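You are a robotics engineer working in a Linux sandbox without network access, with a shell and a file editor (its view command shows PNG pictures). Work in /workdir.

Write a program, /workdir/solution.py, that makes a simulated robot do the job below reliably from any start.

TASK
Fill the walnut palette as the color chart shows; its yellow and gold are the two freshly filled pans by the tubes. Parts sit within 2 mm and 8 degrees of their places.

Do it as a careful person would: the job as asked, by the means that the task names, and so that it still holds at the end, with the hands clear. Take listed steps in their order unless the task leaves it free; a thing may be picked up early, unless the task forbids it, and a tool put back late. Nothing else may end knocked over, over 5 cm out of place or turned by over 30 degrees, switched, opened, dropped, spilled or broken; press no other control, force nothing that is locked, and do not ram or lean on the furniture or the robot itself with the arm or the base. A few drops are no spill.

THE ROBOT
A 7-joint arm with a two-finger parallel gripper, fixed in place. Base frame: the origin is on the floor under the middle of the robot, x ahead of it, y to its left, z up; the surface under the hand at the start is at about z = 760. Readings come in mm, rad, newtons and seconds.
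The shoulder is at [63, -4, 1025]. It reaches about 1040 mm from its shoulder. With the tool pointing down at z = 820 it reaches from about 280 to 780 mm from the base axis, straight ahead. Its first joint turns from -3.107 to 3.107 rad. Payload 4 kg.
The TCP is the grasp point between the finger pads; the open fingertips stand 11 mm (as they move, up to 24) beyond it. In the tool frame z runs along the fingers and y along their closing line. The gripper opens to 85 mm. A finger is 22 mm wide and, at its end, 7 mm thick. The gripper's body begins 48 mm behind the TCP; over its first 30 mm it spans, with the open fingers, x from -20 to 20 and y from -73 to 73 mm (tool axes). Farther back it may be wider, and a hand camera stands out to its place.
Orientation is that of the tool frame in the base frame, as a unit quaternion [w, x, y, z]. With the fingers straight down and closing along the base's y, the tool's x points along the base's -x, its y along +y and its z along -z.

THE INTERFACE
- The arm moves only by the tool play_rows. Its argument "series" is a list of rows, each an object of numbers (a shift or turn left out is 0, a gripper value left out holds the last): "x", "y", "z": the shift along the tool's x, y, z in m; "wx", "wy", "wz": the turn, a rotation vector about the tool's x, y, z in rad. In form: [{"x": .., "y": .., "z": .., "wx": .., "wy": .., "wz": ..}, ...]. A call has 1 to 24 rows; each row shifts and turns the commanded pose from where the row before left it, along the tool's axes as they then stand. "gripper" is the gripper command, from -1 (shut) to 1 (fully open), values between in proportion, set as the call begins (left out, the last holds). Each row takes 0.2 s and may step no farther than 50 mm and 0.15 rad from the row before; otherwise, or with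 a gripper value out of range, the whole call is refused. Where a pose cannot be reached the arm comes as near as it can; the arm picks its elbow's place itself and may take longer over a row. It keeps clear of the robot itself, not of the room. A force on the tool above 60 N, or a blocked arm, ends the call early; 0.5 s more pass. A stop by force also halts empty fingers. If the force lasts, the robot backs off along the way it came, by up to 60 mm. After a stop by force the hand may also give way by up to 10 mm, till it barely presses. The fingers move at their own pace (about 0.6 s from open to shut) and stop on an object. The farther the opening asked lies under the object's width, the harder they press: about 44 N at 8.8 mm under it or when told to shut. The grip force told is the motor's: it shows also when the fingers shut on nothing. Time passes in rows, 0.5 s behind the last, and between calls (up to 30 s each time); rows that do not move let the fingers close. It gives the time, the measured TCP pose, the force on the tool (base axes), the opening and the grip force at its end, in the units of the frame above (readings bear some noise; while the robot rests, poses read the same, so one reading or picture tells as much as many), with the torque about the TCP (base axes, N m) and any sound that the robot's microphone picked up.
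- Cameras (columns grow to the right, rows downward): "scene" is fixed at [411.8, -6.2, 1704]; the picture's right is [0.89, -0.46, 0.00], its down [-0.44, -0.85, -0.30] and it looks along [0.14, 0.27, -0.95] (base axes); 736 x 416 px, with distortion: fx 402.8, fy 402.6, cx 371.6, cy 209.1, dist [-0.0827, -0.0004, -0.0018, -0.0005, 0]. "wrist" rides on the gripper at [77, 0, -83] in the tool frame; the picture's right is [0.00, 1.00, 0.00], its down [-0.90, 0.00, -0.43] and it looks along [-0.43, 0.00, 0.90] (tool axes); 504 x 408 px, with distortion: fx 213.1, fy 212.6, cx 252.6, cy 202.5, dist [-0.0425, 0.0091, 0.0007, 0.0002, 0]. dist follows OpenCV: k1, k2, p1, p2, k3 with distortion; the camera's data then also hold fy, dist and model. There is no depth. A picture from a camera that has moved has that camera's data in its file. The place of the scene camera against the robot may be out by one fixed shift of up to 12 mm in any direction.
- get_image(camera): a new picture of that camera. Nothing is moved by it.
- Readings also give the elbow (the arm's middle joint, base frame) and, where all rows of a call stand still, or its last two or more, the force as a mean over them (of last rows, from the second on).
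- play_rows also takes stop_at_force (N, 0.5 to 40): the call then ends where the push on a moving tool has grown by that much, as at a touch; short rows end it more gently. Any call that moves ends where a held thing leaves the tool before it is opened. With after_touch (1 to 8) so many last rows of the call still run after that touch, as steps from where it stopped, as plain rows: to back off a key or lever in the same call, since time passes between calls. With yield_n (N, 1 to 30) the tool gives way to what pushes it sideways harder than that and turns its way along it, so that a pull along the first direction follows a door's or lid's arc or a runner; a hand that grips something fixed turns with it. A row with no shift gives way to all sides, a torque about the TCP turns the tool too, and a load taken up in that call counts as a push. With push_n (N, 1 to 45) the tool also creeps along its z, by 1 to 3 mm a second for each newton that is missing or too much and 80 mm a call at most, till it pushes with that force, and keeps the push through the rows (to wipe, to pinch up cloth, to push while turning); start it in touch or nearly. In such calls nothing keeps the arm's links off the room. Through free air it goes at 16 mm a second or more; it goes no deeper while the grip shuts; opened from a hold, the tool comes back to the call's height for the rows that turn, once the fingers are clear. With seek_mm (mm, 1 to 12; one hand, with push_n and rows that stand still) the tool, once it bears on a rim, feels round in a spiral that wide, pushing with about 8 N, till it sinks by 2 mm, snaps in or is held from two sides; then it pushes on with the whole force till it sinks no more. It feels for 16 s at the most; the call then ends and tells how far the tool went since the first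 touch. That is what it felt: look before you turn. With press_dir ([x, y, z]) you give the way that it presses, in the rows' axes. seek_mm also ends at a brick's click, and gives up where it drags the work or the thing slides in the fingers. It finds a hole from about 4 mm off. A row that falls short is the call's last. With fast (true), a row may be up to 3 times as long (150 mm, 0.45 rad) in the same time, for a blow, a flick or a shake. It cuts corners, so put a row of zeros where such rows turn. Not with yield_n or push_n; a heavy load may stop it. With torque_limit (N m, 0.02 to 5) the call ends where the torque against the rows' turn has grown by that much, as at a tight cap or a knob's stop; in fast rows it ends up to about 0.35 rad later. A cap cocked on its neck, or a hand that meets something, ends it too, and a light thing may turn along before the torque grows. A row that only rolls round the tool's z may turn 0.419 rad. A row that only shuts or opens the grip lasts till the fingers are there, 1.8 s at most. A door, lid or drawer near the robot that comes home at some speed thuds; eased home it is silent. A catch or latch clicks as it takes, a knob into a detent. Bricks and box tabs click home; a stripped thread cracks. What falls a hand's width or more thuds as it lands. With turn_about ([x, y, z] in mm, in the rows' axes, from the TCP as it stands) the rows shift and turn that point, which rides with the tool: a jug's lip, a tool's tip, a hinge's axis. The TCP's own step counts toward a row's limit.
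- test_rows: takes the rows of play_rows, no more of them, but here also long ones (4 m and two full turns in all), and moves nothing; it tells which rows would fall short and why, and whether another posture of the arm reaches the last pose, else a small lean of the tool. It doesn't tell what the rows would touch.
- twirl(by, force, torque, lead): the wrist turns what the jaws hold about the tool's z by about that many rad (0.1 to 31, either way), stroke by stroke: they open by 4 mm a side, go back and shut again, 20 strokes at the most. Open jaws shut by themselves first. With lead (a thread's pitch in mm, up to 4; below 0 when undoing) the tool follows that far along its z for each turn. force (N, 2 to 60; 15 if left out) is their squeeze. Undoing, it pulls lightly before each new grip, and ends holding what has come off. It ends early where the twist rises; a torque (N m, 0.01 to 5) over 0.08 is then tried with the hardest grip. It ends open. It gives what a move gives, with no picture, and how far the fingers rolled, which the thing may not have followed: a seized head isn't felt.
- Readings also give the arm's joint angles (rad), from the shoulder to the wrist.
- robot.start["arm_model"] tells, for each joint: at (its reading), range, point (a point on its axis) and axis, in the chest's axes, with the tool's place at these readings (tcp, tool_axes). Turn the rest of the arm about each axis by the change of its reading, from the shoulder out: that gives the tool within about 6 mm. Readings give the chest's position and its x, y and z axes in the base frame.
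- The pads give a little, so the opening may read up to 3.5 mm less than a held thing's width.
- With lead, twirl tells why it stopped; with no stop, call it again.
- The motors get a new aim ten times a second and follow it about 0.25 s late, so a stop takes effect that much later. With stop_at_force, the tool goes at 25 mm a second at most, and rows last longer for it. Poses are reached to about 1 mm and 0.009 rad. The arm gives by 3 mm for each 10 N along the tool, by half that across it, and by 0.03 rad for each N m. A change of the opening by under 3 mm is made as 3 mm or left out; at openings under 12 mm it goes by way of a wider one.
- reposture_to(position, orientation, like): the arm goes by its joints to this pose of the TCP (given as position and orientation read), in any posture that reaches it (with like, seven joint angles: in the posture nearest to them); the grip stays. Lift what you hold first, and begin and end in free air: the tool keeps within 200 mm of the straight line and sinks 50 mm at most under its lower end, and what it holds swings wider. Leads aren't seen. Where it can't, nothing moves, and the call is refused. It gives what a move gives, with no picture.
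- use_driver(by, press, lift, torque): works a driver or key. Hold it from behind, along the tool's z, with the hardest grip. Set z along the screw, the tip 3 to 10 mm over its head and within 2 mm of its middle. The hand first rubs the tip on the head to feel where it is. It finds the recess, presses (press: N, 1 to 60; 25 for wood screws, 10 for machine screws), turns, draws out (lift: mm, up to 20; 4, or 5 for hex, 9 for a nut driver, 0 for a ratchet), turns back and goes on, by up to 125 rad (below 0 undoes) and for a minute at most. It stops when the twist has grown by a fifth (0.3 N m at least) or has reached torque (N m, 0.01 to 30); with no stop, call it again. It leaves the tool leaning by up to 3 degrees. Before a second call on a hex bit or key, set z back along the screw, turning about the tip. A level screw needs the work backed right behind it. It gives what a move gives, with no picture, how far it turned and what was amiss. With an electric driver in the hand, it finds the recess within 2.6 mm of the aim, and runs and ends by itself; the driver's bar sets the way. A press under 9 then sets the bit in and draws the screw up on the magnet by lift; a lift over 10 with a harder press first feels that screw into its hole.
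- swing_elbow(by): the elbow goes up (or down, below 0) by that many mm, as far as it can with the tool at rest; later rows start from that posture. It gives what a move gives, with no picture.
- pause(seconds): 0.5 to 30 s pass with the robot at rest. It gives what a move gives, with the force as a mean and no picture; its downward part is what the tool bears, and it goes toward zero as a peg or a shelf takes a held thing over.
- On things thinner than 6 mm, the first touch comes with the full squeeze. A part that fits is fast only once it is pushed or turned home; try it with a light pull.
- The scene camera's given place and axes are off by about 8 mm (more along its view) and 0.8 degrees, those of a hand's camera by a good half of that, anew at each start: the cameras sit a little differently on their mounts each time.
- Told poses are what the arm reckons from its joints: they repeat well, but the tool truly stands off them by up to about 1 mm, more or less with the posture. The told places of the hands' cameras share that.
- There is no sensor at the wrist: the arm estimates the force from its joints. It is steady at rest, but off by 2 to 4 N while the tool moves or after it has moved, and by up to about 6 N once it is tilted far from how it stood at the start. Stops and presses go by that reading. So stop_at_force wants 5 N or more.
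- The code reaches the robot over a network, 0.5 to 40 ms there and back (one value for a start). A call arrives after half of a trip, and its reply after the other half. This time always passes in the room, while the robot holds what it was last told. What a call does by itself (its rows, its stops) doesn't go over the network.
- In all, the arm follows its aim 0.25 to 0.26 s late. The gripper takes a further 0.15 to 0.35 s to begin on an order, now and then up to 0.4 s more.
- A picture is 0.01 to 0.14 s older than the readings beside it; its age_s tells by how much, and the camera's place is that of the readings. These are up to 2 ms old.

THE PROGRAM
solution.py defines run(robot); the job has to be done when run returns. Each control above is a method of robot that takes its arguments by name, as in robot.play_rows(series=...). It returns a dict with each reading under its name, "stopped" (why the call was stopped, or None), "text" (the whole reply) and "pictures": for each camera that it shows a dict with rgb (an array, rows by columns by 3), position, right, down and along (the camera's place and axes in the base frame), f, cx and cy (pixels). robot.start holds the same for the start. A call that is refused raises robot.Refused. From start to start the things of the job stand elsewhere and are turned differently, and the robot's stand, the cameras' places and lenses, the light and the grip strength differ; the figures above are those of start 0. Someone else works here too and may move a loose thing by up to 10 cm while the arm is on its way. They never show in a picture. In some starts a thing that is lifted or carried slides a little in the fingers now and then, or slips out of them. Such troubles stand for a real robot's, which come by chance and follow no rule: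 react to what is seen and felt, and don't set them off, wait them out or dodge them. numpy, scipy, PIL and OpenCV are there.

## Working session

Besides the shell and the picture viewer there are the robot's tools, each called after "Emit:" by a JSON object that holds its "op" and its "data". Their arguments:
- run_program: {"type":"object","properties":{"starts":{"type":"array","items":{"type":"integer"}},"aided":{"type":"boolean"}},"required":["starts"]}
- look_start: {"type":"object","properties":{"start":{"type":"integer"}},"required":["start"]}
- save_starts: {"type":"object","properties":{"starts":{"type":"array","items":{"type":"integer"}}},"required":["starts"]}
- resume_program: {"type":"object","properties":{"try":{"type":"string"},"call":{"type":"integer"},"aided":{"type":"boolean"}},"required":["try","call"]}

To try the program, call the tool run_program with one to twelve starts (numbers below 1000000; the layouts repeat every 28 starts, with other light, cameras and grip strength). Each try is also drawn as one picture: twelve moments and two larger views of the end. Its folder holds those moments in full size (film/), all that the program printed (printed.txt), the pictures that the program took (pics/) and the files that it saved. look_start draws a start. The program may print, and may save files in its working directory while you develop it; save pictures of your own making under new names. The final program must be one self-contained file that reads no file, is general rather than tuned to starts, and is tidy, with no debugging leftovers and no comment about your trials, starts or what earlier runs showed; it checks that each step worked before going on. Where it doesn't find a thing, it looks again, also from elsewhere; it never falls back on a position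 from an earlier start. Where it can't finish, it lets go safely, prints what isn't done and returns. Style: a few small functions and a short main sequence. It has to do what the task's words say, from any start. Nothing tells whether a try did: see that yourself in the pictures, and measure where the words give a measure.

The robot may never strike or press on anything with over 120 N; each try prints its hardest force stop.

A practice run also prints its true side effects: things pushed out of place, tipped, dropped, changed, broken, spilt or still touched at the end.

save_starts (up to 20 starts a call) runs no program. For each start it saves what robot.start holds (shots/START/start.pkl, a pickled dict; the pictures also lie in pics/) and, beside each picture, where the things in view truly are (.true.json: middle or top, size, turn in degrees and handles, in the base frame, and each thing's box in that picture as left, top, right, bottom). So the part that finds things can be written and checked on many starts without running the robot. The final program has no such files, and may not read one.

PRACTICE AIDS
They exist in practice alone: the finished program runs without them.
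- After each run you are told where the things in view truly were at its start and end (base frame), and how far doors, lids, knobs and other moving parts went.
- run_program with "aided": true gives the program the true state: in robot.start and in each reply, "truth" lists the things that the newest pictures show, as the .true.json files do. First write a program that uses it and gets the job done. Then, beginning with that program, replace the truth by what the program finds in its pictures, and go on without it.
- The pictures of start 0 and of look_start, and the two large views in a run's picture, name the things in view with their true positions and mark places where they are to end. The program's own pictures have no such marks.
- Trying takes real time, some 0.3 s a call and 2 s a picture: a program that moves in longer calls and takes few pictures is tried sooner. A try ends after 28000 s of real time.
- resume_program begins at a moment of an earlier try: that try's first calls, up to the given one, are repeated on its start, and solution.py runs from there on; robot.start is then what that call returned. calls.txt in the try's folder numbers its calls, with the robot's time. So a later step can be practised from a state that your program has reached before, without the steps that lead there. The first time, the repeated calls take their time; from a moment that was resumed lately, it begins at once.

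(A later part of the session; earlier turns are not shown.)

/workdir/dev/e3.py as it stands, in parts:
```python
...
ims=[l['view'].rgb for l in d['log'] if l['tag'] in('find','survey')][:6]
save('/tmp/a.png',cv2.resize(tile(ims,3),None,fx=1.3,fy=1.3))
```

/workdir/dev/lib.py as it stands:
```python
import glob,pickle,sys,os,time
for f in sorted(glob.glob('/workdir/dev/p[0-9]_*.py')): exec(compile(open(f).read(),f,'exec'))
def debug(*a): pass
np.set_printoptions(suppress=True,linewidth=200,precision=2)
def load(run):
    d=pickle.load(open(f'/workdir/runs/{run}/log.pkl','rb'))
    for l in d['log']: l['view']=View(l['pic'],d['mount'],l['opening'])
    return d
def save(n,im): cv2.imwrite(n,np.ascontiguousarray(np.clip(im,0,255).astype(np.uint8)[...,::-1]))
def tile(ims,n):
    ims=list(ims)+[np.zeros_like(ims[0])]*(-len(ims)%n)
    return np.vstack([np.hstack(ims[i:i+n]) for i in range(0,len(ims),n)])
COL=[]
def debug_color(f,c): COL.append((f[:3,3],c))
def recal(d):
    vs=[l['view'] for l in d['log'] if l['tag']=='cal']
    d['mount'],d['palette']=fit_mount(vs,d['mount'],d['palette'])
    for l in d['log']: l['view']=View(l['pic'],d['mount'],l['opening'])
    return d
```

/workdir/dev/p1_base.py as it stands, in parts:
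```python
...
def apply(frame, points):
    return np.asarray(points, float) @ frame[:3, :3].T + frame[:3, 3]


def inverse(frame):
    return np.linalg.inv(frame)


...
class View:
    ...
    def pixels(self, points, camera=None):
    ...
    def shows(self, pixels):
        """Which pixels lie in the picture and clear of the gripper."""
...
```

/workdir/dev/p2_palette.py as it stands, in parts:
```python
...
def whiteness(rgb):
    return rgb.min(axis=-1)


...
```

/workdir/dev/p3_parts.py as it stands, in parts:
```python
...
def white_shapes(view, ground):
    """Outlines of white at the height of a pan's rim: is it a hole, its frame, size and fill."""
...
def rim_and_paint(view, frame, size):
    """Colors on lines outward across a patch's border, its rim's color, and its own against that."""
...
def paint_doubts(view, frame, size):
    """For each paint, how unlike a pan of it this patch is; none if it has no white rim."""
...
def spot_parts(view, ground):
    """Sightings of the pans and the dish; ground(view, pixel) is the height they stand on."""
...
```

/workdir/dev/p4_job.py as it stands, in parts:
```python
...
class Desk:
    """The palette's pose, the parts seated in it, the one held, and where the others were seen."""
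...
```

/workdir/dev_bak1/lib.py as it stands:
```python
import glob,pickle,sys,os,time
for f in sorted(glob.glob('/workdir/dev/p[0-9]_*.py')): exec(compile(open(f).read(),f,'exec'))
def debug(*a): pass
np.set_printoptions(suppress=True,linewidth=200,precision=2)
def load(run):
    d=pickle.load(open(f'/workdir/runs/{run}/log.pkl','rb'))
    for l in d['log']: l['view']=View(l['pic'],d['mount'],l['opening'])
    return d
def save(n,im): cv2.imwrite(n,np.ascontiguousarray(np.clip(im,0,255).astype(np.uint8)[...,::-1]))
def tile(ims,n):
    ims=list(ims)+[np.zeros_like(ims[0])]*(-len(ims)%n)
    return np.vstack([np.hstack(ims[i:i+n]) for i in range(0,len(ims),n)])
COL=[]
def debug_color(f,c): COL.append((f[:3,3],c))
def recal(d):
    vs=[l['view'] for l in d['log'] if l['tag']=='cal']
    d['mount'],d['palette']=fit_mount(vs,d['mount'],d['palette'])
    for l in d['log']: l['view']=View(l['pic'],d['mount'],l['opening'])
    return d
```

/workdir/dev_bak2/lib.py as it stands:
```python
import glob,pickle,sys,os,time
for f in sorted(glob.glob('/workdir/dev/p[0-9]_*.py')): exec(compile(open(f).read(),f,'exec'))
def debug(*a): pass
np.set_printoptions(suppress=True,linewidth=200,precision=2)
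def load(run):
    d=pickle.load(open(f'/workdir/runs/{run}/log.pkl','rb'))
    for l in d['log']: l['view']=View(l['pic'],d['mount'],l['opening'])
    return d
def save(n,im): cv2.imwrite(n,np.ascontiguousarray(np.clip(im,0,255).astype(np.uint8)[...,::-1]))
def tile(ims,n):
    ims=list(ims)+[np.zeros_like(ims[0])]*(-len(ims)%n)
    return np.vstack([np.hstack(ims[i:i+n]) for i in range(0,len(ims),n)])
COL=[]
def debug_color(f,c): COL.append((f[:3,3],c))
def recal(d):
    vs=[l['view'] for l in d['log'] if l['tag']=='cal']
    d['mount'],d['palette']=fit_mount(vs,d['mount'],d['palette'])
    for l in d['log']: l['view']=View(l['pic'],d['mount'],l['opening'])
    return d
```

Emit:
{"op": "run_program", "data": {"starts": [35,37,31,39,40,41,42,43,44,45,46,47], "aided": true}}

```text
start 35: the program ran to its end; ended at 733 s after 535 calls; force stops 0; side effects: none; picture: runs/024_start35/film.png
truly, at the start (base frame, mm): arylide yellow deep half pan middle [576.0, -66.0, 765.0], turned -100.0 degrees; quinacridone gold half pan middle [533.0, -145.0, 765.0], turned 89.0 degrees; scarlet half pan middle [506.0, -360.0, 769.0], turned -66.0 degrees; rose half pan middle [403.0, 44.0, 771.0], turned 67.0 degrees; violet half pan middle [503.0, -487.0, 770.0], turned 142.0 degrees; cobalt half pan middle [301.0, -335.0, 771.0], turned 37.0 degrees; olive half pan middle [499.0, 88.0, 768.0], turned -178.0 degrees; slate half pan middle [359.0, -53.0, 771.0], turned 59.0 degrees; lemon whole pan middle [404.0, -450.0, 771.0], turned 3.0 degrees; orange whole pan middle [468.0, 5.0, 771.0], turned -3.0 degrees; crimson whole pan middle [404.0, -360.0, 771.0], turned 3.0 degrees; prussian whole pan middle [376.0, 89.0, 769.0], turned 59.0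 degrees; turquoise whole pan middle [307.0, -424.0, 771.0], turned -13.0 degrees; emerald whole pan middle [338.0, 5.0, 771.0], turned 6.0 degrees; chestnut whole pan middle [468.0, -40.0, 771.0], turned -9.0 degrees; black whole pan middle [404.0, -405.0, 771.0], turned 9.0 degrees
truly, at the end (base frame, mm): arylide yellow deep half pan middle [473.0, -99.0, 782.0], turned 180.0 degrees; quinacridone gold half pan middle [473.0, -120.0, 782.0], turned 0.0 degrees; scarlet half pan middle [473.0, -142.0, 782.0], turned -180.0 degrees; rose half pan middle [474.0, -164.0, 782.0], turned 0.0 degrees; violet half pan middle [473.0, -187.0, 782.0], turned -180.0 degrees; cobalt half pan middle [474.0, -208.0, 782.0], turned -180.0 degrees; olive half pan middle [474.0, -231.0, 782.0], turned -179.0 degrees; slate half pan middle [474.0, -253.0, 782.0], turned -179.0 degrees; lemon whole pan middle [433.0, -99.0, 782.0], turned 0.0 degrees; orange whole pan middle [433.0, -121.0, 782.0], turned 180.0 degrees; crimson whole pan middle [434.0, -143.0, 782.0], turned 0.0 degrees; prussian whole pan middle [433.0, -165.0, 782.0], turned -180.0 degrees; turquoise whole pan middle [433.0, -187.0, 782.0], turned 0.0 degrees; emerald whole pan middle [433.0, -209.0, 782.0], turned -180.0 degrees; chestnut whole pan middle [434.0, -231.0, 782.0], turned 0.0 degrees; black whole pan middle [434.0, -253.0, 782.0], turned -179.0 degrees
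The palette is filled.

start 37: the program ran to its end; ended at 701 s after 542 calls; force stops 0; side effects: none; picture: runs/024_start37/film.png
truly, at the start (base frame, mm): arylide yellow deep half pan middle [455.0, 385.0, 765.0], turned 49.0 degrees; quinacridone gold half pan middle [354.0, 504.0, 765.0], turned 115.0 degrees; scarlet half pan middle [515.0, 218.0, 771.0], turned 46.0 degrees; rose half pan middle [211.0, 431.0, 771.0], turned 42.0 degrees; violet half pan middle [605.0, 165.0, 771.0], turned -171.0 degrees; cobalt half pan middle [423.0, 126.0, 771.0], turned 43.0 degrees; olive half pan middle [272.0, 522.0, 768.0], turned -33.0 degrees; slate half pan middle [200.0, 333.0, 771.0], turned 17.0 degrees; lemon whole pan middle [508.0, 69.0, 771.0], turned -111.0 degrees; orange whole pan middle [241.0, 460.0, 771.0], turned -134.0 degrees; crimson whole pan middle [469.0, 173.0, 771.0], turned 48.0 degrees; prussian whole pan middle [140.0, 454.0, 771.0], turned -165.0 degrees; turquoise whole pan middle [455.0, 94.0, 771.0], turned 37.0 degrees; emerald whole pan middle [143.0, 359.0, 771.0], turned -41.0 degrees; chestnut whole pan middle [288.0, 444.0, 771.0], turned 36.0 degrees; black whole pan middle [501.0, 141.0, 771.0], turned 54.0 degrees
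truly, at the end (base frame, mm): arylide yellow deep half pan middle [334.0, 407.0, 782.0], turned 45.0 degrees; quinacridone gold half pan middle [349.0, 391.0, 782.0], turned 45.0 degrees; scarlet half pan middle [365.0, 376.0, 782.0], turned 45.0 degrees; rose half pan middle [381.0, 360.0, 782.0], turned -135.0 degrees; violet half pan middle [396.0, 345.0, 782.0], turned 45.0 degrees; cobalt half pan middle [413.0, 329.0, 782.0], turned -135.0 degrees; olive half pan middle [428.0, 313.0, 782.0], turned 45.0 degrees; slate half pan middle [444.0, 298.0, 782.0], turned 45.0 degrees; lemon whole pan middle [306.0, 378.0, 782.0], turned -135.0 degrees; orange whole pan middle [321.0, 362.0, 782.0], turned 45.0 degrees; crimson whole pan middle [337.0, 347.0, 782.0], turned 45.0 degrees; prussian whole pan middle [353.0, 332.0, 782.0], turned 45.0 degrees; turquoise whole pan middle [368.0, 316.0, 782.0], turned 45.0 degrees; emerald whole pan middle [384.0, 301.0, 782.0], turned 45.0 degrees; chestnut whole pan middle [399.0, 285.0, 782.0], turned 45.0 degrees; black whole pan middle [415.0, 270.0, 782.0], turned -135.0 degrees
dish: its outline is not clear
The palette is filled.

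start 31: the program ran to its end; ended at 760 s after 557 calls; force stops 0; side effects: none; picture: runs/024_start31/film.png
truly, at the start (base frame, mm): arylide yellow deep half pan middle [452.0, 498.0, 765.0], turned 89.0 degrees; quinacridone gold half pan middle [501.0, 424.0, 765.0], turned 13.0 degrees; scarlet half pan middle [550.0, 253.0, 771.0], turned 46.0 degrees; rose half pan middle [208.0, 434.0, 771.0], turned -150.0 degrees; violet half pan middle [618.0, 143.0, 769.0], turned -48.0 degrees; cobalt half pan middle [426.0, 158.0, 771.0], turned -124.0 degrees; olive half pan middle [215.0, 535.0, 771.0], turned -125.0 degrees; slate half pan middle [215.0, 333.0, 769.0], turned 52.0 degrees; lemon whole pan middle [571.0, 116.0, 771.0], turned 18.0 degrees; orange whole pan middle [271.0, 484.0, 771.0], turned 63.0 degrees; crimson whole pan middle [505.0, 208.0, 771.0], turned 48.0 degrees; prussian whole pan middle [167.0, 501.0, 769.0], turned 12.0 degrees; turquoise whole pan middle [507.0, 108.0, 771.0], turned -73.0 degrees; emerald whole pan middle [148.0, 406.0, 771.0], turned -24.0 degrees; chestnut whole pan middle [324.0, 480.0, 771.0], turned 36.0 degrees; black whole pan middle [537.0, 176.0, 771.0], turned 54.0 degrees
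truly, at the end (base frame, mm): arylide yellow deep half pan middle [370.0, 443.0, 782.0], turned 46.0 degrees; quinacridone gold half pan middle [385.0, 426.0, 782.0], turned -134.0 degrees; scarlet half pan middle [401.0, 411.0, 782.0], turned 46.0 degrees; rose half pan middle [416.0, 396.0, 782.0], turned 45.0 degrees; violet half pan middle [431.0, 380.0, 782.0], turned 46.0 degrees; cobalt half pan middle [447.0, 364.0, 782.0], turned 45.0 degrees; olive half pan middle [463.0, 349.0, 782.0], turned -134.0 degrees; slate half pan middle [478.0, 333.0, 782.0], turned 45.0 degrees; lemon whole pan middle [341.0, 413.0, 782.0], turned 46.0 degrees; orange whole pan middle [357.0, 398.0, 782.0], turned -134.0 degrees; crimson whole pan middle [372.0, 382.0, 782.0], turned 46.0 degrees; prussian whole pan middle [387.0, 367.0, 782.0], turned -134.0 degrees; turquoise whole pan middle [403.0, 351.0, 782.0], turned -134.0 degrees; emerald whole pan middle [419.0, 336.0, 782.0], turned 46.0 degrees; chestnut whole pan middle [434.0, 321.0, 782.0], turned 46.0 degrees; black whole pan middle [450.0, 305.0, 782.0], turned -135.0 degrees
The palette is filled.

start 39: the program ran to its end; ended at 713 s after 513 calls; force stops 0; side effects: none; picture: runs/024_start39/film.png
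truly, at the start (base frame, mm): arylide yellow deep half pan middle [453.0, 373.0, 765.0], turned -113.0 degrees; quinacridone gold half pan middle [524.0, 306.0, 765.0], turned 132.0 degrees; scarlet half pan middle [585.0, 147.0, 771.0], turned 46.0 degrees; rose half pan middle [282.0, 360.0, 771.0], turned 42.0 degrees; violet half pan middle [646.0, 64.0, 771.0], turned 100.0 degrees; cobalt half pan middle [494.0, 55.0, 771.0], turned 43.0 degrees; olive half pan middle [307.0, 458.0, 771.0], turned -85.0 degrees; slate half pan middle [233.0, 257.0, 771.0], turned 60.0 degrees; lemon whole pan middle [595.0, 13.0, 771.0], turned 16.0 degrees; orange whole pan middle [356.0, 434.0, 769.0], turned 57.0 degrees; crimson whole pan middle [551.0, 117.0, 771.0], turned -53.0 degrees; prussian whole pan middle [230.0, 408.0, 771.0], turned -136.0 degrees; turquoise whole pan middle [542.0, 33.0, 771.0], turned -116.0 degrees; emerald whole pan middle [220.0, 333.0, 771.0], turned 135.0 degrees; chestnut whole pan middle [349.0, 362.0, 771.0], turned -165.0 degrees; black whole pan middle [572.0, 70.0, 771.0], turned 54.0 degrees
truly, at the end (base frame, mm): arylide yellow deep half pan middle [405.0, 336.0, 782.0], turned -134.0 degrees; quinacridone gold half pan middle [421.0, 321.0, 782.0], turned 46.0 degrees; scarlet half pan middle [436.0, 305.0, 782.0], turned 46.0 degrees; rose half pan middle [452.0, 290.0, 782.0], turned -135.0 degrees; violet half pan middle [467.0, 275.0, 782.0], turned 45.0 degrees; cobalt half pan middle [483.0, 258.0, 782.0], turned -134.0 degrees; olive half pan middle [499.0, 243.0, 782.0], turned 45.0 degrees; slate half pan middle [515.0, 227.0, 782.0], turned -135.0 degrees; lemon whole pan middle [377.0, 307.0, 782.0], turned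 45.0 degrees; orange whole pan middle [392.0, 293.0, 782.0], turned -135.0 degrees; crimson whole pan middle [408.0, 277.0, 782.0], turned -135.0 degrees; prussian whole pan middle [423.0, 261.0, 782.0], turned 46.0 degrees; turquoise whole pan middle [439.0, 245.0, 782.0], turned -134.0 degrees; emerald whole pan middle [455.0, 230.0, 782.0], turned -134.0 degrees; chestnut whole pan middle [471.0, 214.0, 782.0], turned -135.0 degrees; black whole pan middle [486.0, 199.0, 782.0], turned -134.0 degrees
The palette is filled.

start 40: the program ran to its end; ended at 962 s after 725 calls; force stops 0; side effects: pan burnt was pushed out of place; picture: runs/024_start40/film.png
truly, at the start (base frame, mm): arylide yellow deep half pan middle [564.0, 417.0, 765.0], turned -128.0 degrees; quinacridone gold half pan middle [628.0, 430.0, 765.0], turned 57.0 degrees; scarlet half pan middle [691.0, 183.0, 771.0], turned 46.0 degrees; rose half pan middle [388.0, 395.0, 771.0], turned 42.0 degrees; violet half pan middle [755.0, 119.0, 771.0], turned 43.0 degrees; cobalt half pan middle [584.0, 35.0, 770.0], turned -174.0 degrees; olive half pan middle [402.0, 496.0, 771.0], turned 3.0 degrees; slate half pan middle [349.0, 303.0, 771.0], turned -21.0 degrees; lemon whole pan middle [736.0, 65.0, 771.0], turned -74.0 degrees; orange whole pan middle [433.0, 441.0, 771.0], turned 42.0 degrees; crimson whole pan middle [646.0, 137.0, 771.0], turned 48.0 degrees; prussian whole pan middle [322.0, 429.0, 771.0], turned -6.0 degrees; turquoise whole pan middle [631.0, 59.0, 771.0], turned 37.0 degrees; emerald whole pan middle [341.0, 349.0, 771.0], turned 51.0 degrees; chestnut whole pan middle [465.0, 409.0, 771.0], turned 36.0 degrees; black whole pan middle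 [678.0, 106.0, 771.0], turned 54.0 degrees
truly, at the end (base frame, mm): arylide yellow deep half pan middle [511.0, 372.0, 782.0], turned 44.0 degrees; quinacridone gold half pan middle [527.0, 357.0, 782.0], turned -135.0 degrees; scarlet half pan middle [542.0, 341.0, 782.0], turned 45.0 degrees; rose half pan middle [558.0, 326.0, 782.0], turned -135.0 degrees; violet half pan middle [573.0, 310.0, 782.0], turned 44.0 degrees; cobalt half pan middle [589.0, 295.0, 782.0], turned -136.0 degrees; olive half pan middle [605.0, 280.0, 782.0], turned 45.0 degrees; slate half pan middle [620.0, 263.0, 782.0], turned 45.0 degrees; lemon whole pan middle [483.0, 344.0, 782.0], turned -135.0 degrees; orange whole pan middle [498.0, 329.0, 782.0], turned -135.0 degrees; crimson whole pan middle [514.0, 313.0, 782.0], turned 44.0 degrees; prussian whole pan middle [529.0, 298.0, 782.0], turned -136.0 degrees; turquoise whole pan middle [545.0, 282.0, 782.0], turned 44.0 degrees; emerald whole pan middle [561.0, 267.0, 782.0], turned -135.0 degrees; chestnut whole pan middle [576.0, 251.0, 782.0], turned 45.0 degrees; black whole pan middle [591.0, 236.0, 782.0], turned -136.0 degrees
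yellow: it is not seen in its place
yellow: it is not to be seen
gold: it does not go into its place
gold: it does not go into its place
The palette is filled.

start 41: the program ran to its end; ended at 743 s after 552 calls; force stops 0; side effects: none; picture: runs/024_start41/film.png
truly, at the start (base frame, mm): arylide yellow deep half pan middle [512.0, 418.0, 765.0], turned 25.0 degrees; quinacridone gold half pan middle [535.0, 324.0, 765.0], turned 26.0 degrees; scarlet half pan middle [621.0, 112.0, 771.0], turned 46.0 degrees; rose half pan middle [288.0, 293.0, 771.0], turned -125.0 degrees; violet half pan middle [712.0, 19.0, 765.0], turned 41.0 degrees; cobalt half pan middle [467.0, 1.0, 768.0], turned 144.0 degrees; olive half pan middle [317.0, 386.0, 771.0], turned -123.0 degrees; slate half pan middle [303.0, 246.0, 771.0], turned 47.0 degrees; lemon whole pan middle [622.0, -30.0, 771.0], turned -118.0 degrees; orange whole pan middle [370.0, 401.0, 771.0], turned -48.0 degrees; crimson whole pan middle [576.0, 67.0, 771.0], turned 48.0 degrees; prussian whole pan middle [258.0, 323.0, 771.0], turned -48.0 degrees; turquoise whole pan middle [561.0, -12.0, 771.0], turned 37.0 degrees; emerald whole pan middle [238.0, 279.0, 771.0], turned -113.0 degrees; chestnut whole pan middle [394.0, 338.0, 771.0], turned 36.0 degrees; black whole pan middle [607.0, 35.0, 771.0], turned 54.0 degrees
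truly, at the end (base frame, mm): arylide yellow deep half pan middle [440.0, 300.0, 782.0], turned -136.0 degrees; quinacridone gold half pan middle [456.0, 286.0, 782.0], turned -136.0 degrees; scarlet half pan middle [472.0, 270.0, 782.0], turned 45.0 degrees; rose half pan middle [486.0, 254.0, 782.0], turned 45.0 degrees; violet half pan middle [502.0, 239.0, 782.0], turned 45.0 degrees; cobalt half pan middle [518.0, 222.0, 782.0], turned -135.0 degrees; olive half pan middle [534.0, 207.0, 782.0], turned 45.0 degrees; slate half pan middle [549.0, 192.0, 782.0], turned -135.0 degrees; lemon whole pan middle [412.0, 273.0, 782.0], turned -135.0 degrees; orange whole pan middle [428.0, 257.0, 782.0], turned -135.0 degrees; crimson whole pan middle [443.0, 241.0, 782.0], turned 45.0 degrees; prussian whole pan middle [459.0, 226.0, 782.0], turned -135.0 degrees; turquoise whole pan middle [475.0, 211.0, 782.0], turned 45.0 degrees; emerald whole pan middle [490.0, 195.0, 782.0], turned 45.0 degrees; chestnut whole pan middle [505.0, 178.0, 782.0], turned 45.0 degrees; black whole pan middle [521.0, 163.0, 782.0], turned -135.0 degrees
rose: the fingers did not close on it
The palette is filled.

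start 42: the program ran to its end; ended at 727 s after 553 calls; force stops 0; side effects: none; picture: runs/024_start42/film.png
truly, at the start (base frame, mm): arylide yellow deep half pan middle [415.0, 596.0, 765.0], turned 27.0 degrees; quinacridone gold half pan middle [522.0, 536.0, 765.0], turned 57.0 degrees; scarlet half pan middle [585.0, 289.0, 771.0], turned 46.0 degrees; rose half pan middle [282.0, 501.0, 771.0], turned 42.0 degrees; violet half pan middle [669.0, 261.0, 768.0], turned 141.0 degrees; cobalt half pan middle [493.0, 197.0, 771.0], turned 43.0 degrees; olive half pan middle [295.0, 579.0, 771.0], turned 54.0 degrees; slate half pan middle [254.0, 422.0, 771.0], turned -42.0 degrees; lemon whole pan middle [628.0, 190.0, 771.0], turned -16.0 degrees; orange whole pan middle [372.0, 564.0, 769.0], turned -93.0 degrees; crimson whole pan middle [540.0, 243.0, 771.0], turned 48.0 degrees; prussian whole pan middle [198.0, 536.0, 769.0], turned -151.0 degrees; turquoise whole pan middle [486.0, 141.0, 771.0], turned -84.0 degrees; emerald whole pan middle [206.0, 461.0, 771.0], turned -4.0 degrees; chestnut whole pan middle [382.0, 516.0, 771.0], turned -130.0 degrees; black whole pan middle [572.0, 212.0, 771.0], turned 54.0 degrees
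truly, at the end (base frame, mm): arylide yellow deep half pan middle [405.0, 477.0, 782.0], turned -135.0 degrees; quinacridone gold half pan middle [420.0, 462.0, 782.0], turned -136.0 degrees; scarlet half pan middle [436.0, 447.0, 782.0], turned 44.0 degrees; rose half pan middle [452.0, 431.0, 782.0], turned -136.0 degrees; violet half pan middle [467.0, 416.0, 782.0], turned 44.0 degrees; cobalt half pan middle [483.0, 400.0, 782.0], turned -135.0 degrees; olive half pan middle [499.0, 384.0, 782.0], turned 44.0 degrees; slate half pan middle [515.0, 369.0, 782.0], turned 44.0 degrees; lemon whole pan middle [376.0, 449.0, 782.0], turned -136.0 degrees; orange whole pan middle [392.0, 434.0, 782.0], turned 44.0 degrees; crimson whole pan middle [407.0, 418.0, 782.0], turned 45.0 degrees; prussian whole pan middle [423.0, 402.0, 782.0], turned 44.0 degrees; turquoise whole pan middle [438.0, 387.0, 782.0], turned -136.0 degrees; emerald whole pan middle [455.0, 372.0, 782.0], turned 44.0 degrees; chestnut whole pan middle [470.0, 356.0, 782.0], turned -136.0 degrees; black whole pan middle [486.0, 340.0, 782.0], turned -136.0 degrees
The palette is filled.

start 43: the program ran to its end; ended at 937 s after 703 calls; force stops 0; side effects: none; picture: runs/024_start43/film.png
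truly, at the start (base frame, mm): arylide yellow deep half pan middle [564.0, -39.0, 765.0], turned -144.0 degrees; quinacridone gold half pan middle [598.0, -90.0, 765.0], turned 12.0 degrees; scarlet half pan middle [468.0, -310.0, 771.0], turned 1.0 degrees; rose half pan middle [404.0, 55.0, 771.0], turned -3.0 degrees; violet half pan middle [455.0, -434.0, 769.0], turned -85.0 degrees; cobalt half pan middle [349.0, -275.0, 771.0], turned -170.0 degrees; olive half pan middle [497.0, 118.0, 771.0], turned -108.0 degrees; slate half pan middle [338.0, 10.0, 771.0], turned 2.0 degrees; lemon whole pan middle [368.0, -437.0, 769.0], turned 22.0 degrees; orange whole pan middle [468.0, 55.0, 771.0], turned -3.0 degrees; crimson whole pan middle [384.0, -316.0, 771.0], turned -23.0 degrees; prussian whole pan middle [406.0, 125.0, 771.0], turned 66.0 degrees; turquoise whole pan middle [302.0, -398.0, 771.0], turned -56.0 degrees; emerald whole pan middle [308.0, 74.0, 771.0], turned -4.0 degrees; chestnut whole pan middle [506.0, 11.0, 770.0], turned 161.0 degrees; black whole pan middle [404.0, -355.0, 771.0], turned 9.0 degrees
truly, at the end (base frame, mm): arylide yellow deep half pan middle [474.0, -49.0, 782.0], turned -178.0 degrees; quinacridone gold half pan middle [598.0, -90.0, 765.0], turned 12.0 degrees; scarlet half pan middle [474.0, -93.0, 782.0], turned 1.0 degrees; rose half pan middle [474.0, -115.0, 782.0], turned -179.0 degrees; violet half pan middle [474.0, -138.0, 782.0], turned 1.0 degrees; cobalt half pan middle [474.0, -159.0, 782.0], turned 0.0 degrees; olive half pan middle [474.0, -181.0, 782.0], turned 1.0 degrees; slate half pan middle [475.0, -204.0, 782.0], turned -179.0 degrees; lemon whole pan middle [434.0, -49.0, 782.0], turned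 1.0 degrees; orange whole pan middle [434.0, -71.0, 782.0], turned -178.0 degrees; crimson whole pan middle [434.0, -93.0, 782.0], turned 2.0 degrees; prussian whole pan middle [434.0, -115.0, 782.0], turned 2.0 degrees; turquoise whole pan middle [434.0, -137.0, 782.0], turned 1.0 degrees; emerald whole pan middle [434.0, -159.0, 782.0], turned 1.0 degrees; chestnut whole pan middle [434.0, -181.0, 782.0], turned -179.0 degrees; black whole pan middle [434.0, -203.0, 782.0], turned -178.0 degrees
gold: it is not to be seen
gold: it is not to be seen
gold: it is not to be seen
gold: it is not to be seen
Not done: gold

start 44: the program ran to its end; ended at 843 s after 649 calls; force stops 0; side effects: none; picture: runs/024_start44/film.png
truly, at the start (base frame, mm): arylide yellow deep half pan middle [541.0, -162.0, 765.0], turned 176.0 degrees; quinacridone gold half pan middle [560.0, -11.0, 765.0], turned 14.0 degrees; scarlet half pan middle [446.0, -310.0, 771.0], turned 66.0 degrees; rose half pan middle [404.0, 55.0, 771.0], turned -3.0 degrees; violet half pan middle [509.0, -415.0, 771.0], turned -142.0 degrees; cobalt half pan middle [287.0, -335.0, 770.0], turned 107.0 degrees; olive half pan middle [468.0, 100.0, 771.0], turned 9.0 degrees; slate half pan middle [323.0, 1.0, 771.0], turned 177.0 degrees; lemon whole pan middle [427.0, -417.0, 771.0], turned -1.0 degrees; orange whole pan middle [468.0, 55.0, 771.0], turned -3.0 degrees; crimson whole pan middle [404.0, -310.0, 771.0], turned 3.0 degrees; prussian whole pan middle [387.0, 119.0, 771.0], turned 117.0 degrees; turquoise whole pan middle [323.0, -384.0, 771.0], turned -50.0 degrees; emerald whole pan middle [316.0, 64.0, 771.0], turned 155.0 degrees; chestnut whole pan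 middle [491.0, 15.0, 771.0], turned 163.0 degrees; black whole pan middle [404.0, -355.0, 771.0], turned 9.0 degrees
truly, at the end (base frame, mm): arylide yellow deep half pan middle [474.0, -49.0, 782.0], turned -179.0 degrees; quinacridone gold half pan middle [474.0, -71.0, 782.0], turned 1.0 degrees; scarlet half pan middle [474.0, -93.0, 782.0], turned 1.0 degrees; rose half pan middle [474.0, -114.0, 782.0], turned -180.0 degrees; violet half pan middle [474.0, -137.0, 782.0], turned -179.0 degrees; cobalt half pan middle [288.0, -334.0, 770.0], turned 105.0 degrees; olive half pan middle [474.0, -181.0, 782.0], turned -180.0 degrees; slate half pan middle [474.0, -203.0, 782.0], turned -179.0 degrees; lemon whole pan middle [434.0, -49.0, 782.0], turned 1.0 degrees; orange whole pan middle [433.0, -71.0, 782.0], turned -180.0 degrees; crimson whole pan middle [434.0, -93.0, 782.0], turned 1.0 degrees; prussian whole pan middle [433.0, -115.0, 782.0], turned 1.0 degrees; turquoise whole pan middle [433.0, -137.0, 782.0], turned 1.0 degrees; emerald whole pan middle [433.0, -159.0, 782.0], turned -179.0 degrees; chestnut whole pan middle [434.0, -181.0, 782.0], turned -179.0 degrees; black whole pan middle [434.0, -203.0, 782.0], turned -179.0 degrees
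cobalt: it is not to be seen
cobalt: it is not to be seen
cobalt: it is not to be seen
cobalt: it is not to be seen
Not done: cobalt

start 45: the program ran to its end; ended at 732 s after 544 calls; force stops 0; side effects: none; picture: runs/024_start45/film.png
truly, at the start (base frame, mm): arylide yellow deep half pan middle [517.0, 408.0, 765.0], turned 132.0 degrees; quinacridone gold half pan middle [533.0, 367.0, 765.0], turned 95.0 degrees; scarlet half pan middle [640.0, 145.0, 771.0], turned -164.0 degrees; rose half pan middle [353.0, 360.0, 771.0], turned 42.0 degrees; violet half pan middle [720.0, 83.0, 771.0], turned 43.0 degrees; cobalt half pan middle [581.0, 76.0, 771.0], turned 135.0 degrees; olive half pan middle [366.0, 437.0, 771.0], turned 54.0 degrees; slate half pan middle [366.0, 297.0, 771.0], turned 105.0 degrees; lemon whole pan middle [718.0, 26.0, 769.0], turned -85.0 degrees; orange whole pan middle [398.0, 405.0, 771.0], turned 42.0 degrees; crimson whole pan middle [611.0, 102.0, 771.0], turned 48.0 degrees; prussian whole pan middle [321.0, 392.0, 771.0], turned 38.0 degrees; turquoise whole pan middle [552.0, 2.0, 771.0], turned 93.0 degrees; emerald whole pan middle [277.0, 272.0, 770.0], turned 43.0 degrees; chestnut whole pan middle [430.0, 373.0, 771.0], turned 36.0 degrees; black whole pan middle [643.0, 70.0, 771.0], turned 54.0 degrees
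truly, at the end (base frame, mm): arylide yellow deep half pan middle [476.0, 336.0, 782.0], turned 44.0 degrees; quinacridone gold half pan middle [491.0, 320.0, 782.0], turned 45.0 degrees; scarlet half pan middle [507.0, 305.0, 782.0], turned -135.0 degrees; rose half pan middle [522.0, 289.0, 782.0], turned -135.0 degrees; violet half pan middle [537.0, 274.0, 782.0], turned 45.0 degrees; cobalt half pan middle [554.0, 258.0, 782.0], turned -135.0 degrees; olive half pan middle [569.0, 242.0, 782.0], turned 46.0 degrees; slate half pan middle [585.0, 227.0, 782.0], turned -135.0 degrees; lemon whole pan middle [447.0, 307.0, 782.0], turned -134.0 degrees; orange whole pan middle [463.0, 292.0, 782.0], turned -134.0 degrees; crimson whole pan middle [479.0, 276.0, 782.0], turned 45.0 degrees; prussian whole pan middle [493.0, 261.0, 782.0], turned -135.0 degrees; turquoise whole pan middle [510.0, 245.0, 782.0], turned 45.0 degrees; emerald whole pan middle [525.0, 229.0, 782.0], turned 45.0 degrees; chestnut whole pan middle [540.0, 214.0, 782.0], turned 45.0 degrees; black whole pan middle [556.0, 198.0, 782.0], turned -135.0 degrees
The palette is filled.

start 46: the program ran to its end; ended at 751 s after 553 calls; force stops 0; side effects: none; picture: runs/024_start46/film.png
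truly, at the start (base frame, mm): arylide yellow deep half pan middle [552.0, -59.0, 765.0], turned 128.0 degrees; quinacridone gold half pan middle [598.0, -140.0, 765.0], turned 12.0 degrees; scarlet half pan middle [495.0, -369.0, 771.0], turned 128.0 degrees; rose half pan middle [384.0, -5.0, 771.0], turned -50.0 degrees; violet half pan middle [470.0, -465.0, 771.0], turned 98.0 degrees; cobalt half pan middle [281.0, -378.0, 768.0], turned -70.0 degrees; olive half pan middle [495.0, 53.0, 771.0], turned -80.0 degrees; slate half pan middle [285.0, -28.0, 769.0], turned -179.0 degrees; lemon whole pan middle [376.0, -447.0, 771.0], turned -108.0 degrees; orange whole pan middle [468.0, 5.0, 771.0], turned -3.0 degrees; crimson whole pan middle [419.0, -364.0, 771.0], turned -101.0 degrees; prussian whole pan middle [442.0, 90.0, 769.0], turned -31.0 degrees; turquoise whole pan middle [338.0, -405.0, 771.0], turned -8.0 degrees; emerald whole pan middle [338.0, 5.0, 771.0], turned 6.0 degrees; chestnut whole pan middle [468.0, -40.0, 771.0], turned -9.0 degrees; black whole pan middle [404.0, -405.0, 771.0], turned 9.0 degrees
truly, at the end (base frame, mm): arylide yellow deep half pan middle [474.0, -99.0, 782.0], turned 0.0 degrees; quinacridone gold half pan middle [473.0, -121.0, 782.0], turned 0.0 degrees; scarlet half pan middle [474.0, -143.0, 782.0], turned 0.0 degrees; rose half pan middle [474.0, -165.0, 782.0], turned 180.0 degrees; violet half pan middle [474.0, -187.0, 782.0], turned 1.0 degrees; cobalt half pan middle [474.0, -209.0, 782.0], turned 0.0 degrees; olive half pan middle [473.0, -231.0, 782.0], turned 0.0 degrees; slate half pan middle [473.0, -253.0, 782.0], turned 1.0 degrees; lemon whole pan middle [433.0, -99.0, 782.0], turned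 -179.0 degrees; orange whole pan middle [434.0, -121.0, 782.0], turned -180.0 degrees; crimson whole pan middle [434.0, -143.0, 782.0], turned -180.0 degrees; prussian whole pan middle [434.0, -165.0, 782.0], turned -179.0 degrees; turquoise whole pan middle [433.0, -188.0, 782.0], turned 1.0 degrees; emerald whole pan middle [433.0, -210.0, 782.0], turned -180.0 degrees; chestnut whole pan middle [433.0, -232.0, 782.0], turned 0.0 degrees; black whole pan middle [434.0, -254.0, 782.0], turned -180.0 degrees
The palette is filled.

start 47: the program ran to its end; ended at 711 s after 529 calls; force stops 0; side effects: none; picture: runs/024_start47/film.png
truly, at the start (base frame, mm): arylide yellow deep half pan middle [551.0, -50.0, 765.0], turned 9.0 degrees; quinacridone gold half pan middle [552.0, 43.0, 765.0], turned -6.0 degrees; scarlet half pan middle [510.0, -247.0, 765.0], turned 90.0 degrees; rose half pan middle [404.0, 105.0, 771.0], turned -3.0 degrees; violet half pan middle [472.0, -390.0, 768.0], turned 104.0 degrees; cobalt half pan middle [331.0, -234.0, 771.0], turned -41.0 degrees; olive half pan middle [499.0, 170.0, 771.0], turned -122.0 degrees; slate half pan middle [310.0, 65.0, 771.0], turned -63.0 degrees; lemon whole pan middle [404.0, -350.0, 771.0], turned 3.0 degrees; orange whole pan middle [468.0, 105.0, 771.0], turned -3.0 degrees; crimson whole pan middle [404.0, -260.0, 771.0], turned 3.0 degrees; prussian whole pan middle [354.0, 145.0, 771.0], turned 26.0 degrees; turquoise whole pan middle [280.0, -331.0, 769.0], turned -138.0 degrees; emerald whole pan middle [338.0, 105.0, 771.0], turned 6.0 degrees; chestnut whole pan middle [450.0, 66.0, 771.0], turned 83.0 degrees; black whole pan middle [404.0, -305.0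, 771.0], turned 9.0 degrees
truly, at the end (base frame, mm): arylide yellow deep half pan middle [474.0, 1.0, 782.0], turned 0.0 degrees; quinacridone gold half pan middle [473.0, -21.0, 782.0], turned 180.0 degrees; scarlet half pan middle [474.0, -43.0, 782.0], turned 0.0 degrees; rose half pan middle [474.0, -65.0, 782.0], turned -180.0 degrees; violet half pan middle [474.0, -87.0, 782.0], turned -180.0 degrees; cobalt half pan middle [474.0, -109.0, 782.0], turned 1.0 degrees; olive half pan middle [474.0, -132.0, 782.0], turned 0.0 degrees; slate half pan middle [474.0, -154.0, 782.0], turned 0.0 degrees; lemon whole pan middle [434.0, 1.0, 782.0], turned 0.0 degrees; orange whole pan middle [434.0, -21.0, 782.0], turned 180.0 degrees; crimson whole pan middle [434.0, -43.0, 782.0], turned 0.0 degrees; prussian whole pan middle [433.0, -65.0, 782.0], turned -180.0 degrees; turquoise whole pan middle [433.0, -87.0, 782.0], turned 0.0 degrees; emerald whole pan middle [434.0, -109.0, 782.0], turned 0.0 degrees; chestnut whole pan middle [434.0, -132.0, 782.0], turned -180.0 degrees; black whole pan middle [433.0, -153.0, 782.0], turned 179.0 degrees
The palette is filled.
```

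```bash
cd /workdir/runs; grep -E "gold|MOVED" 024_start43/debug.txt | cut -c1-150 | head -12; echo; grep -E "cobalt|MOVED" 024_start44/debug.txt | cut -c1-150 | head; echo; sed -n '/sight yellow/,$p' 024_start40/debug.txt | grep -v -E "follow|seated (sca|ros|vio|cob|oli|sla|lem|ora|cri|pru|tur|eme|che|bla|buf|min|bru|dis)" | cut -c1-190 | head -70
```

```text
[515 p105] sight gold None
[537 p116] sight gold None
[559 p127] sight gold None
[581 p138] sight gold None
[603 p149] sight gold None
[625 p160] sight gold None
[647 p171] sight gold None
[669 p182] sight gold None
[691 p193] sight gold None

[122 p32] sight cobalt None
[168 p55] sight cobalt None
[267 p73]   MOVED black whole pan [ 404. -355.  771.] [ 375. -393.  771.] 0

[456 p104] sight yellow ('yellow', (1.4), array([-2.,  1.]))
[458 p105] measure yellow [564.9 416.8 771.7] 4.6 1.0 48
[458 p105] grip yellow 3.1 [-0.   0.  -4.3] True 3 0
[463 p105] held [-0.3 -0.3 -4.3] 19.1
[466 p106] drift yellow -1.07 0.6 5 true [[-0.8, -0.7, -0.8, 0]]
[469 p106] insert yellow [-0.4  0.2 -0.2] 1.1 [-1.  1.  1.]
[474 p107] seated yellow [ 0.8 -1.8  0. ] 0.75 24
[474 p107] TROUBLE yellow it is not seen in its place
[490 p113] sight yellow None
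[532 p134] sight gold ('gold', (2.8), array([-0.,  2.]))
[534 p135] measure gold [628.7 429.7 771.2] 2.1 1.0 48
[534 p135] grip gold 4.7 [-7.   0.  -4.3] False 20 0
[539 p135] held [ 7.3 -0.2 -4.2] 15.8
[541 p135]   MOVED arylide yellow deep half pan [516. 373. 789.] [510. 377. 789.] 86
[542 p136] spare 54.0 -202.0 -30.0
[544 p136] down 0.4 [392.6 394.3 772.5] [ 0.8  0.8 -0.1  1.6  0.1  0.8 -0.1]
[549 p137] sight gold ('gold', (1.5), array([ 0., -0.]))
[551 p138] measure gold [397.6 399.4 777.2] 0.4 1.0 48
[551 p138] grip gold 0.0 [ 0.  -0.  -4.3] True 3 0
[556 p138] held [-0.1 -0.1 -4.2] 19.1
[560 p139] drift gold -0.28 0.8 5 true [[-0.2, -0.3, -1.0, 1]]
[564 p139] insert gold [ -0.2  -0.3 -11.4] 12.3 [-1. -0.  4.]
[567 p140] drift gold -0.22 0.8 5 true [[-1.2, -0.1, -0.6, 0]]
[571 p140] insert gold [ -1.2   0.7 -13.1] 14.0 [ 0. -1.  1.]
[572 p140] TROUBLE gold it does not go into its place
[576 p141] spare 47.77209 -208.0 -24.0
[578 p141] down 0.8 [392.4 403.9 772.8] [ 0.8  0.8 -0.1  1.6  0.1  0.8 -0.2]
[593 p147] sight gold ('gold', (1.0), array([ 0., -0.]))
[595 p148] measure gold [392.5 403.6 777.1] 1.6 0.98 48
[595 p148] grip gold 0.0 [ 0.   0.  -4.3] True 0 0
[601 p148] held [-0.2  0.1 -4.4] 19.1
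[604 p149] drift gold -0.2 1.0 5 true [[-1.0, -0.3, -0.8, 0]]
[608 p149] insert gold [ -3.6   3.8 -10.4] 11.3 [-1. -0.  2.]
[611 p150] drift gold -0.32 1.0 5 true [[-1.1, -0.4, -1.0, 1]]
[615 p150] insert gold [ -1.7   1.1 -12.4] 13.3 [ 0. -0.  1.]
[616 p150] TROUBLE gold it does not go into its place
[620 p151] spare 42.772095 -188.0 -20.0
[622 p151] down 0.8 [410.2 394.1 772.6] [ 0.8  0.8 -0.1  1.5  0.1  0.8 -0.2]
[637 p157] sight gold ('gold', (1.3), array([ 1., -0.]))
[639 p158] measure gold [410.7 393.8 777.8] 1.4 0.98 48
[639 p158] grip gold 0.0 [ 0.   0.  -4.3] True 0 0
[644 p158] held [-0.4  0.1 -4.1] 19.1
[646 p158]   MOVED arylide yellow deep half pan [524. 359. 785.] [598. 260. 790.] 30
[647 p159] drift gold -1.08 0.4 5 true [[-1.4, -0.4, -0.5, 1]]
[650 p159] insert gold [-0.3  0.1 -0.3] 1.2 [0. 0. 1.]
[655 p160] seated gold [ 0.3 -0.3  0. ] 1.0 24
[677 p171] sight yellow ('yellow', (1.9), array([-1.,  1.]))
[679 p172] measure yellow [601.1 260.3 795.5] 28.8 0.9 48
[679 p172] grip yellow 0.0 [-2.  -0.  -4.3] False 38 1
[684 p172] held [ 3.6  0.  -2.3] 19.1
[687 p173] spare 62.0 192.0 -21.0
[690 p173] down 1.0 [677.2 122.9 775.4] [-0.   0.9 -0.2  1.5 -0.   0.6  0.7]
[695 p174] sight yellow ('yellow', (1.5), array([3., 4.]))
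[697 p175] measure yellow [682.1 128.2 777.3] 3.3 1.0 48
[697 p175] grip yellow 0.0 [ 0.   0.  -4.3] True 1 0
[702 p175] held [-1.1  0.6 -4.4] 19.1
[705 p176] drift yellow -0.69 0.6 5 true [[-0.6, -0.7, -1.0, 1]]
[708 p176] insert yellow [-0.6 -0.5  0.4] 0.5 [ 0. -1.  0.]
[713 p177] seated yellow [ 0.2 -0.1  0. ] 1.0 24
[717 p179] seated gold [ 0.2 -0.   0. ] 1.0 24
[717 p179] seated yellow [-0.  -0.1  0. ] 0.88 24
```

```bash
cat > /tmp/e9.py <<'E'
exec(open('/workdir/dev/lib.py').read())
# crops of a true place in all the pictures that show it
ims=[]
for run,p in (('024_start43',(598,-90,770)),('024_start44',(288,-334,775))):
    d=load(run); desk=Desk(None,d['palette']); row=[]
    for i,l in enumerate(d['log']):
        v=l['view']; px=v.pixels(np.array(p,float))
        if v.shows(px) and (px>30).all() and px[0]<474 and np.linalg.norm(v.camera[:2,3]-p[:2])<130 and len(row)<8:
            x,y=px.astype(int); c=cv2.resize(v.rgb[y-30:y+30,x-30:x+30],None,fx=3.3,fy=3.3,interpolation=cv2.INTER_CUBIC)
            cv2.putText(c,str(i),(2,14),0,.5,(255,255,0)); row.append(c)
            print(run,i,[(h,s.round(1).tolist(),round(f,2)) for h,fr,s,f in white_shapes(v,desk.ground) if np.linalg.norm(fr[:2,3]-p[:2])<10 and h][::4][:4],[(s.name,round(s.doubt,1)) for s in spot_parts(v,desk.ground) if np.linalg.norm(s.frame[:2,3]-p[:2])<14])
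    ims+=row+[row[0]*0]*(8-len(row))
save('/tmp/a.png',tile(ims,8))
E
cd /tmp; python3 e9.py
```

```text
024_start43 12 [(np.True_, [14.5, 16.5], np.float64(0.92)), (np.True_, [13.5, 15.8], np.float64(0.92)), (np.True_, [12.9, 15.2], np.float64(0.92)), (np.True_, [12.3, 14.9], np.float64(0.91))] [('gold', np.float64(3.6))]
024_start43 13 [(np.True_, [14.6, 17.2], np.float64(0.92)), (np.True_, [13.4, 16.3], np.float64(0.93)), (np.True_, [12.7, 15.8], np.float64(0.92)), (np.True_, [12.1, 15.3], np.float64(0.9))] []
024_start43 38 [(np.True_, [14.2, 17.4], np.float64(0.92)), (np.True_, [13.4, 16.5], np.float64(0.91)), (np.True_, [12.8, 15.8], np.float64(0.9)), (np.True_, [12.3, 15.3], np.float64(0.88))] [('gold', np.float64(4.2))]
024_start43 39 [(np.True_, [14.3, 17.5], np.float64(0.9)), (np.True_, [13.3, 16.4], np.float64(0.91)), (np.True_, [12.8, 15.7], np.float64(0.89)), (np.True_, [12.2, 15.1], np.float64(0.87))] [('gold', np.float64(4.1))]
024_start43 49 [(np.True_, [13.9, 17.0], np.float64(0.93)), (np.True_, [13.3, 16.2], np.float64(0.92)), (np.True_, [12.8, 15.6], np.float64(0.89)), (np.True_, [12.4, 15.1], np.float64(0.86))] [('gold', np.float64(4.3))]
024_start43 50 [(np.True_, [14.2, 17.1], np.float64(0.93)), (np.True_, [13.4, 16.3], np.float64(0.91)), (np.True_, [12.9, 15.7], np.float64(0.89)), (np.True_, [12.4, 15.2], np.float64(0.87))] [('gold', np.float64(4.3))]
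024_start43 102 [(np.True_, [13.9, 16.7], np.float64(0.94)), (np.True_, [13.2, 16.0], np.float64(0.93)), (np.True_, [12.7, 15.3], np.float64(0.89)), (np.True_, [12.3, 15.0], np.float64(0.86))] []
024_start43 103 [(np.True_, [13.6, 17.1], np.float64(0.9)), (np.True_, [12.9, 16.0], np.float64(0.87)), (np.True_, [12.4, 15.2], np.float64(0.82)), (np.True_, [12.0, 14.7], np.float64(0.78))] [('gold', np.float64(4.6))]
024_start44 8 [(np.True_, [8.5, 12.5], np.float64(0.46)), (np.True_, [5.5, 13.2], np.float64(0.77))] []
024_start44 36 [(np.True_, [6.7, 18.1], np.float64(0.41)), (np.True_, [9.7, 17.6], np.float64(0.76))] []
024_start44 47 [(np.True_, [9.0, 15.5], np.float64(0.59))] []
024_start44 82 [(np.True_, [4.0, 14.7], np.float64(0.56)), (np.True_, [4.3, 14.7], np.float64(0.69))] []
024_start44 90 [(np.True_, [11.2, 18.7], np.float64(0.75)), (np.True_, [10.5, 17.8], np.float64(0.44)), (np.True_, [6.3, 19.0], np.float64(0.27)), (np.True_, [10.6, 17.5], np.float64(0.74))] [('cobalt', np.float64(3.8))]
024_start44 91 [(np.True_, [11.0, 11.4], np.float64(0.66)), (np.True_, [4.7, 9.9], np.float64(0.71))] []
024_start44 112 [(np.True_, [9.8, 17.4], np.float64(0.93)), (np.True_, [8.9, 16.8], np.float64(0.93)), (np.True_, [8.3, 15.5], np.float64(0.9)), (np.True_, [2.8, 8.5], np.float64(0.64))] [('cobalt', np.float64(2.4))]
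024_start44 113 [(np.True_, [7.7, 17.4], np.float64(0.84)), (np.True_, [6.7, 15.8], np.float64(0.64)), (np.True_, [5.7, 11.3], np.float64(0.47)), (np.True_, [2.9, 14.7], np.float64(0.74))] [('cobalt', np.float64(3.7))]
```

View /tmp/a.png

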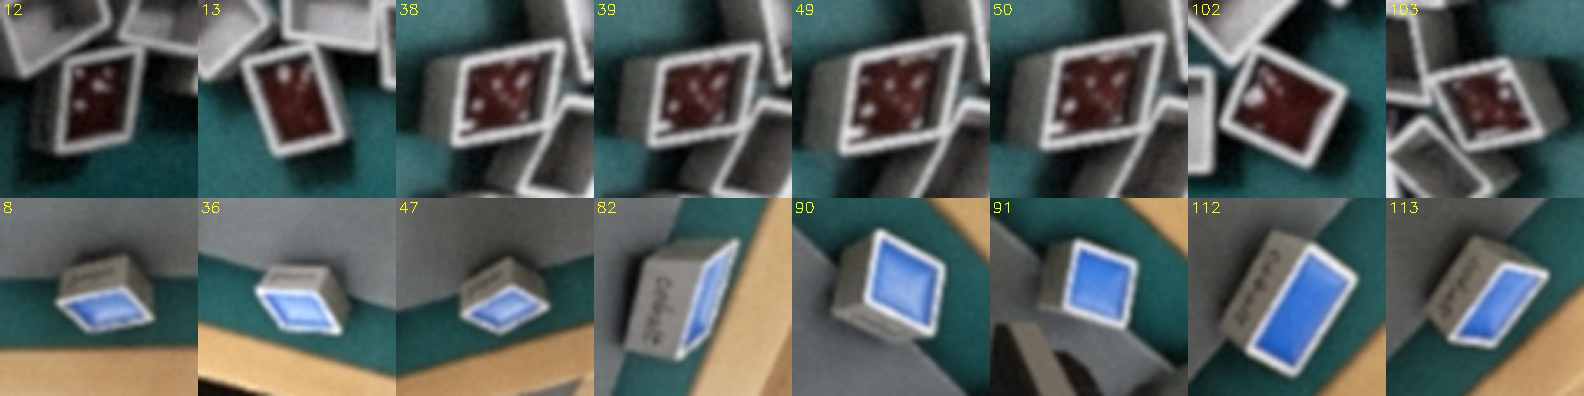

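```bash
cd /workdir; ls shots | tr '\n' ' '; python3 - <<'E'
import glob,pickle,numpy as np
seen={}
for f in sorted(glob.glob('/workdir/runs/0*/log.pkl')):
    run=f.split('/')[-2]; s=int(run.split('start')[1])
    if s in seen or int(run[:3]) in (11,12,13,15,16,18,19,20,21,22): continue
    try: d=pickle.load(open(f,'rb'))
    except Exception: continue
    T={}
    for l in d['log'][:16]:
        for t in l.get('truth') or []: T.setdefault(t['name'],t)
    if T: seen[s]=[(k.split()[0],t['tilt']) for k,t in T.items() if t.get('tilt',0)>=27]
for k in range(28): print(k,{s:v for s,v in seen.items() if s%28==k})
E
```

```text
0 1 10 11 12 13 14 15 16 17 18 19 2 20 21 22 23 24 25 26 27 3 4 5 6 7 8 9 Traceback (most recent call last):
  File "<stdin>", line 9, in <module>
TypeError: list indices must be integers or slices, not str
```

```bash
cat > /tmp/e10.py <<'E'
exec(open('/workdir/dev/lib.py').read())
ims=[]
for run,p,idx in (('024_start43',(598,-90,770),(105,116,127,138)),('024_start44',(288,-334,775),(32,55))):
    d=load(run); desk=Desk(None,d['palette'])
    for i in idx:
        v=d['log'][i]['view']; px=v.pixels(np.array(p,float)); x,y=px.astype(int)
        print(run,i,px,apply(inverse(d['palette']),v.camera[:3,3]))
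        if v.shows(px) and px.min()>40: ims.append(cv2.resize(v.rgb[y-40:y+40,x-40:x+40],None,fx=3.3,fy=3.3,interpolation=cv2.INTER_CUBIC))
        n=0
        for h,fr,s,f in white_shapes(v,desk.ground):
            if np.linalg.norm(fr[:2,3]-p[:2])<8 and h and n<3:
                n+=1; dd=paint_doubts(v,fr,s); colors, rim, paint = rim_and_paint(v, fr, s)
                color = np.median(paint[whiteness(paint) <= np.median(whiteness(paint))], axis=0)
                print('  ',s.round(1),round(f,2),color,[(k,round(float(dd[k]),1)) for k in sorted(dd,key=dd.get)[:2]])
save('/tmp/a.png',tile(ims,6))
E
cd /tmp; python3 e10.py
```

```text
024_start43 105 [256.82 126.09] [-45.65 165.98 134.19]
   [14.  16.8] 0.96 [0.28 0.12 0.11] [('gold', 3.5), ('scarlet', 8.4)]
   [13.8 16.6] 0.94 [0.28 0.12 0.11] [('gold', 3.4), ('scarlet', 8.5)]
   [13.5 16.4] 0.95 [0.28 0.11 0.1 ] [('gold', 3.6), ('scarlet', 8.4)]
024_start43 116 [249.25 123.85] [-46.05 160.86 133.89]
   [14.1 16.4] 0.95 [0.28 0.11 0.1 ] [('gold', 3.9), ('scarlet', 8.3)]
   [13.7 16.4] 0.95 [0.28 0.11 0.1 ] [('gold', 3.8), ('scarlet', 8.4)]
   [13.5 16.2] 0.95 [0.28 0.11 0.1 ] [('gold', 3.8), ('scarlet', 8.4)]
024_start43 127 [248.79 125.61] [-44.9  160.71 133.99]
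   [13.8 17. ] 0.95 [0.27 0.11 0.09] [('gold', 3.6), ('scarlet', 8.4)]
   [13.5 16.5] 0.96 [0.26 0.1  0.09] [('gold', 3.3), ('scarlet', 8.6)]
   [13.5 16.4] 0.96 [0.25 0.1  0.09] [('gold', 3.1), ('scarlet', 8.7)]
024_start43 138 [249.07 126.28] [-44.22 160.73 133.19]
   [13.8 17. ] 0.94 [0.28 0.12 0.1 ] [('gold', 3.4), ('scarlet', 8.5)]
   [13.5 16.5] 0.95 [0.27 0.12 0.1 ] [('gold', 3.3), ('scarlet', 8.5)]
   [13.2 16.5] 0.95 [0.27 0.12 0.1 ] [('gold', 3.3), ('scarlet', 8.6)]
024_start44 32 [527.07 370.36] [-276.54  -27.21  136.04]
024_start44 55 [532.36 370.9 ] [-278.13  -25.31  136.04]
```

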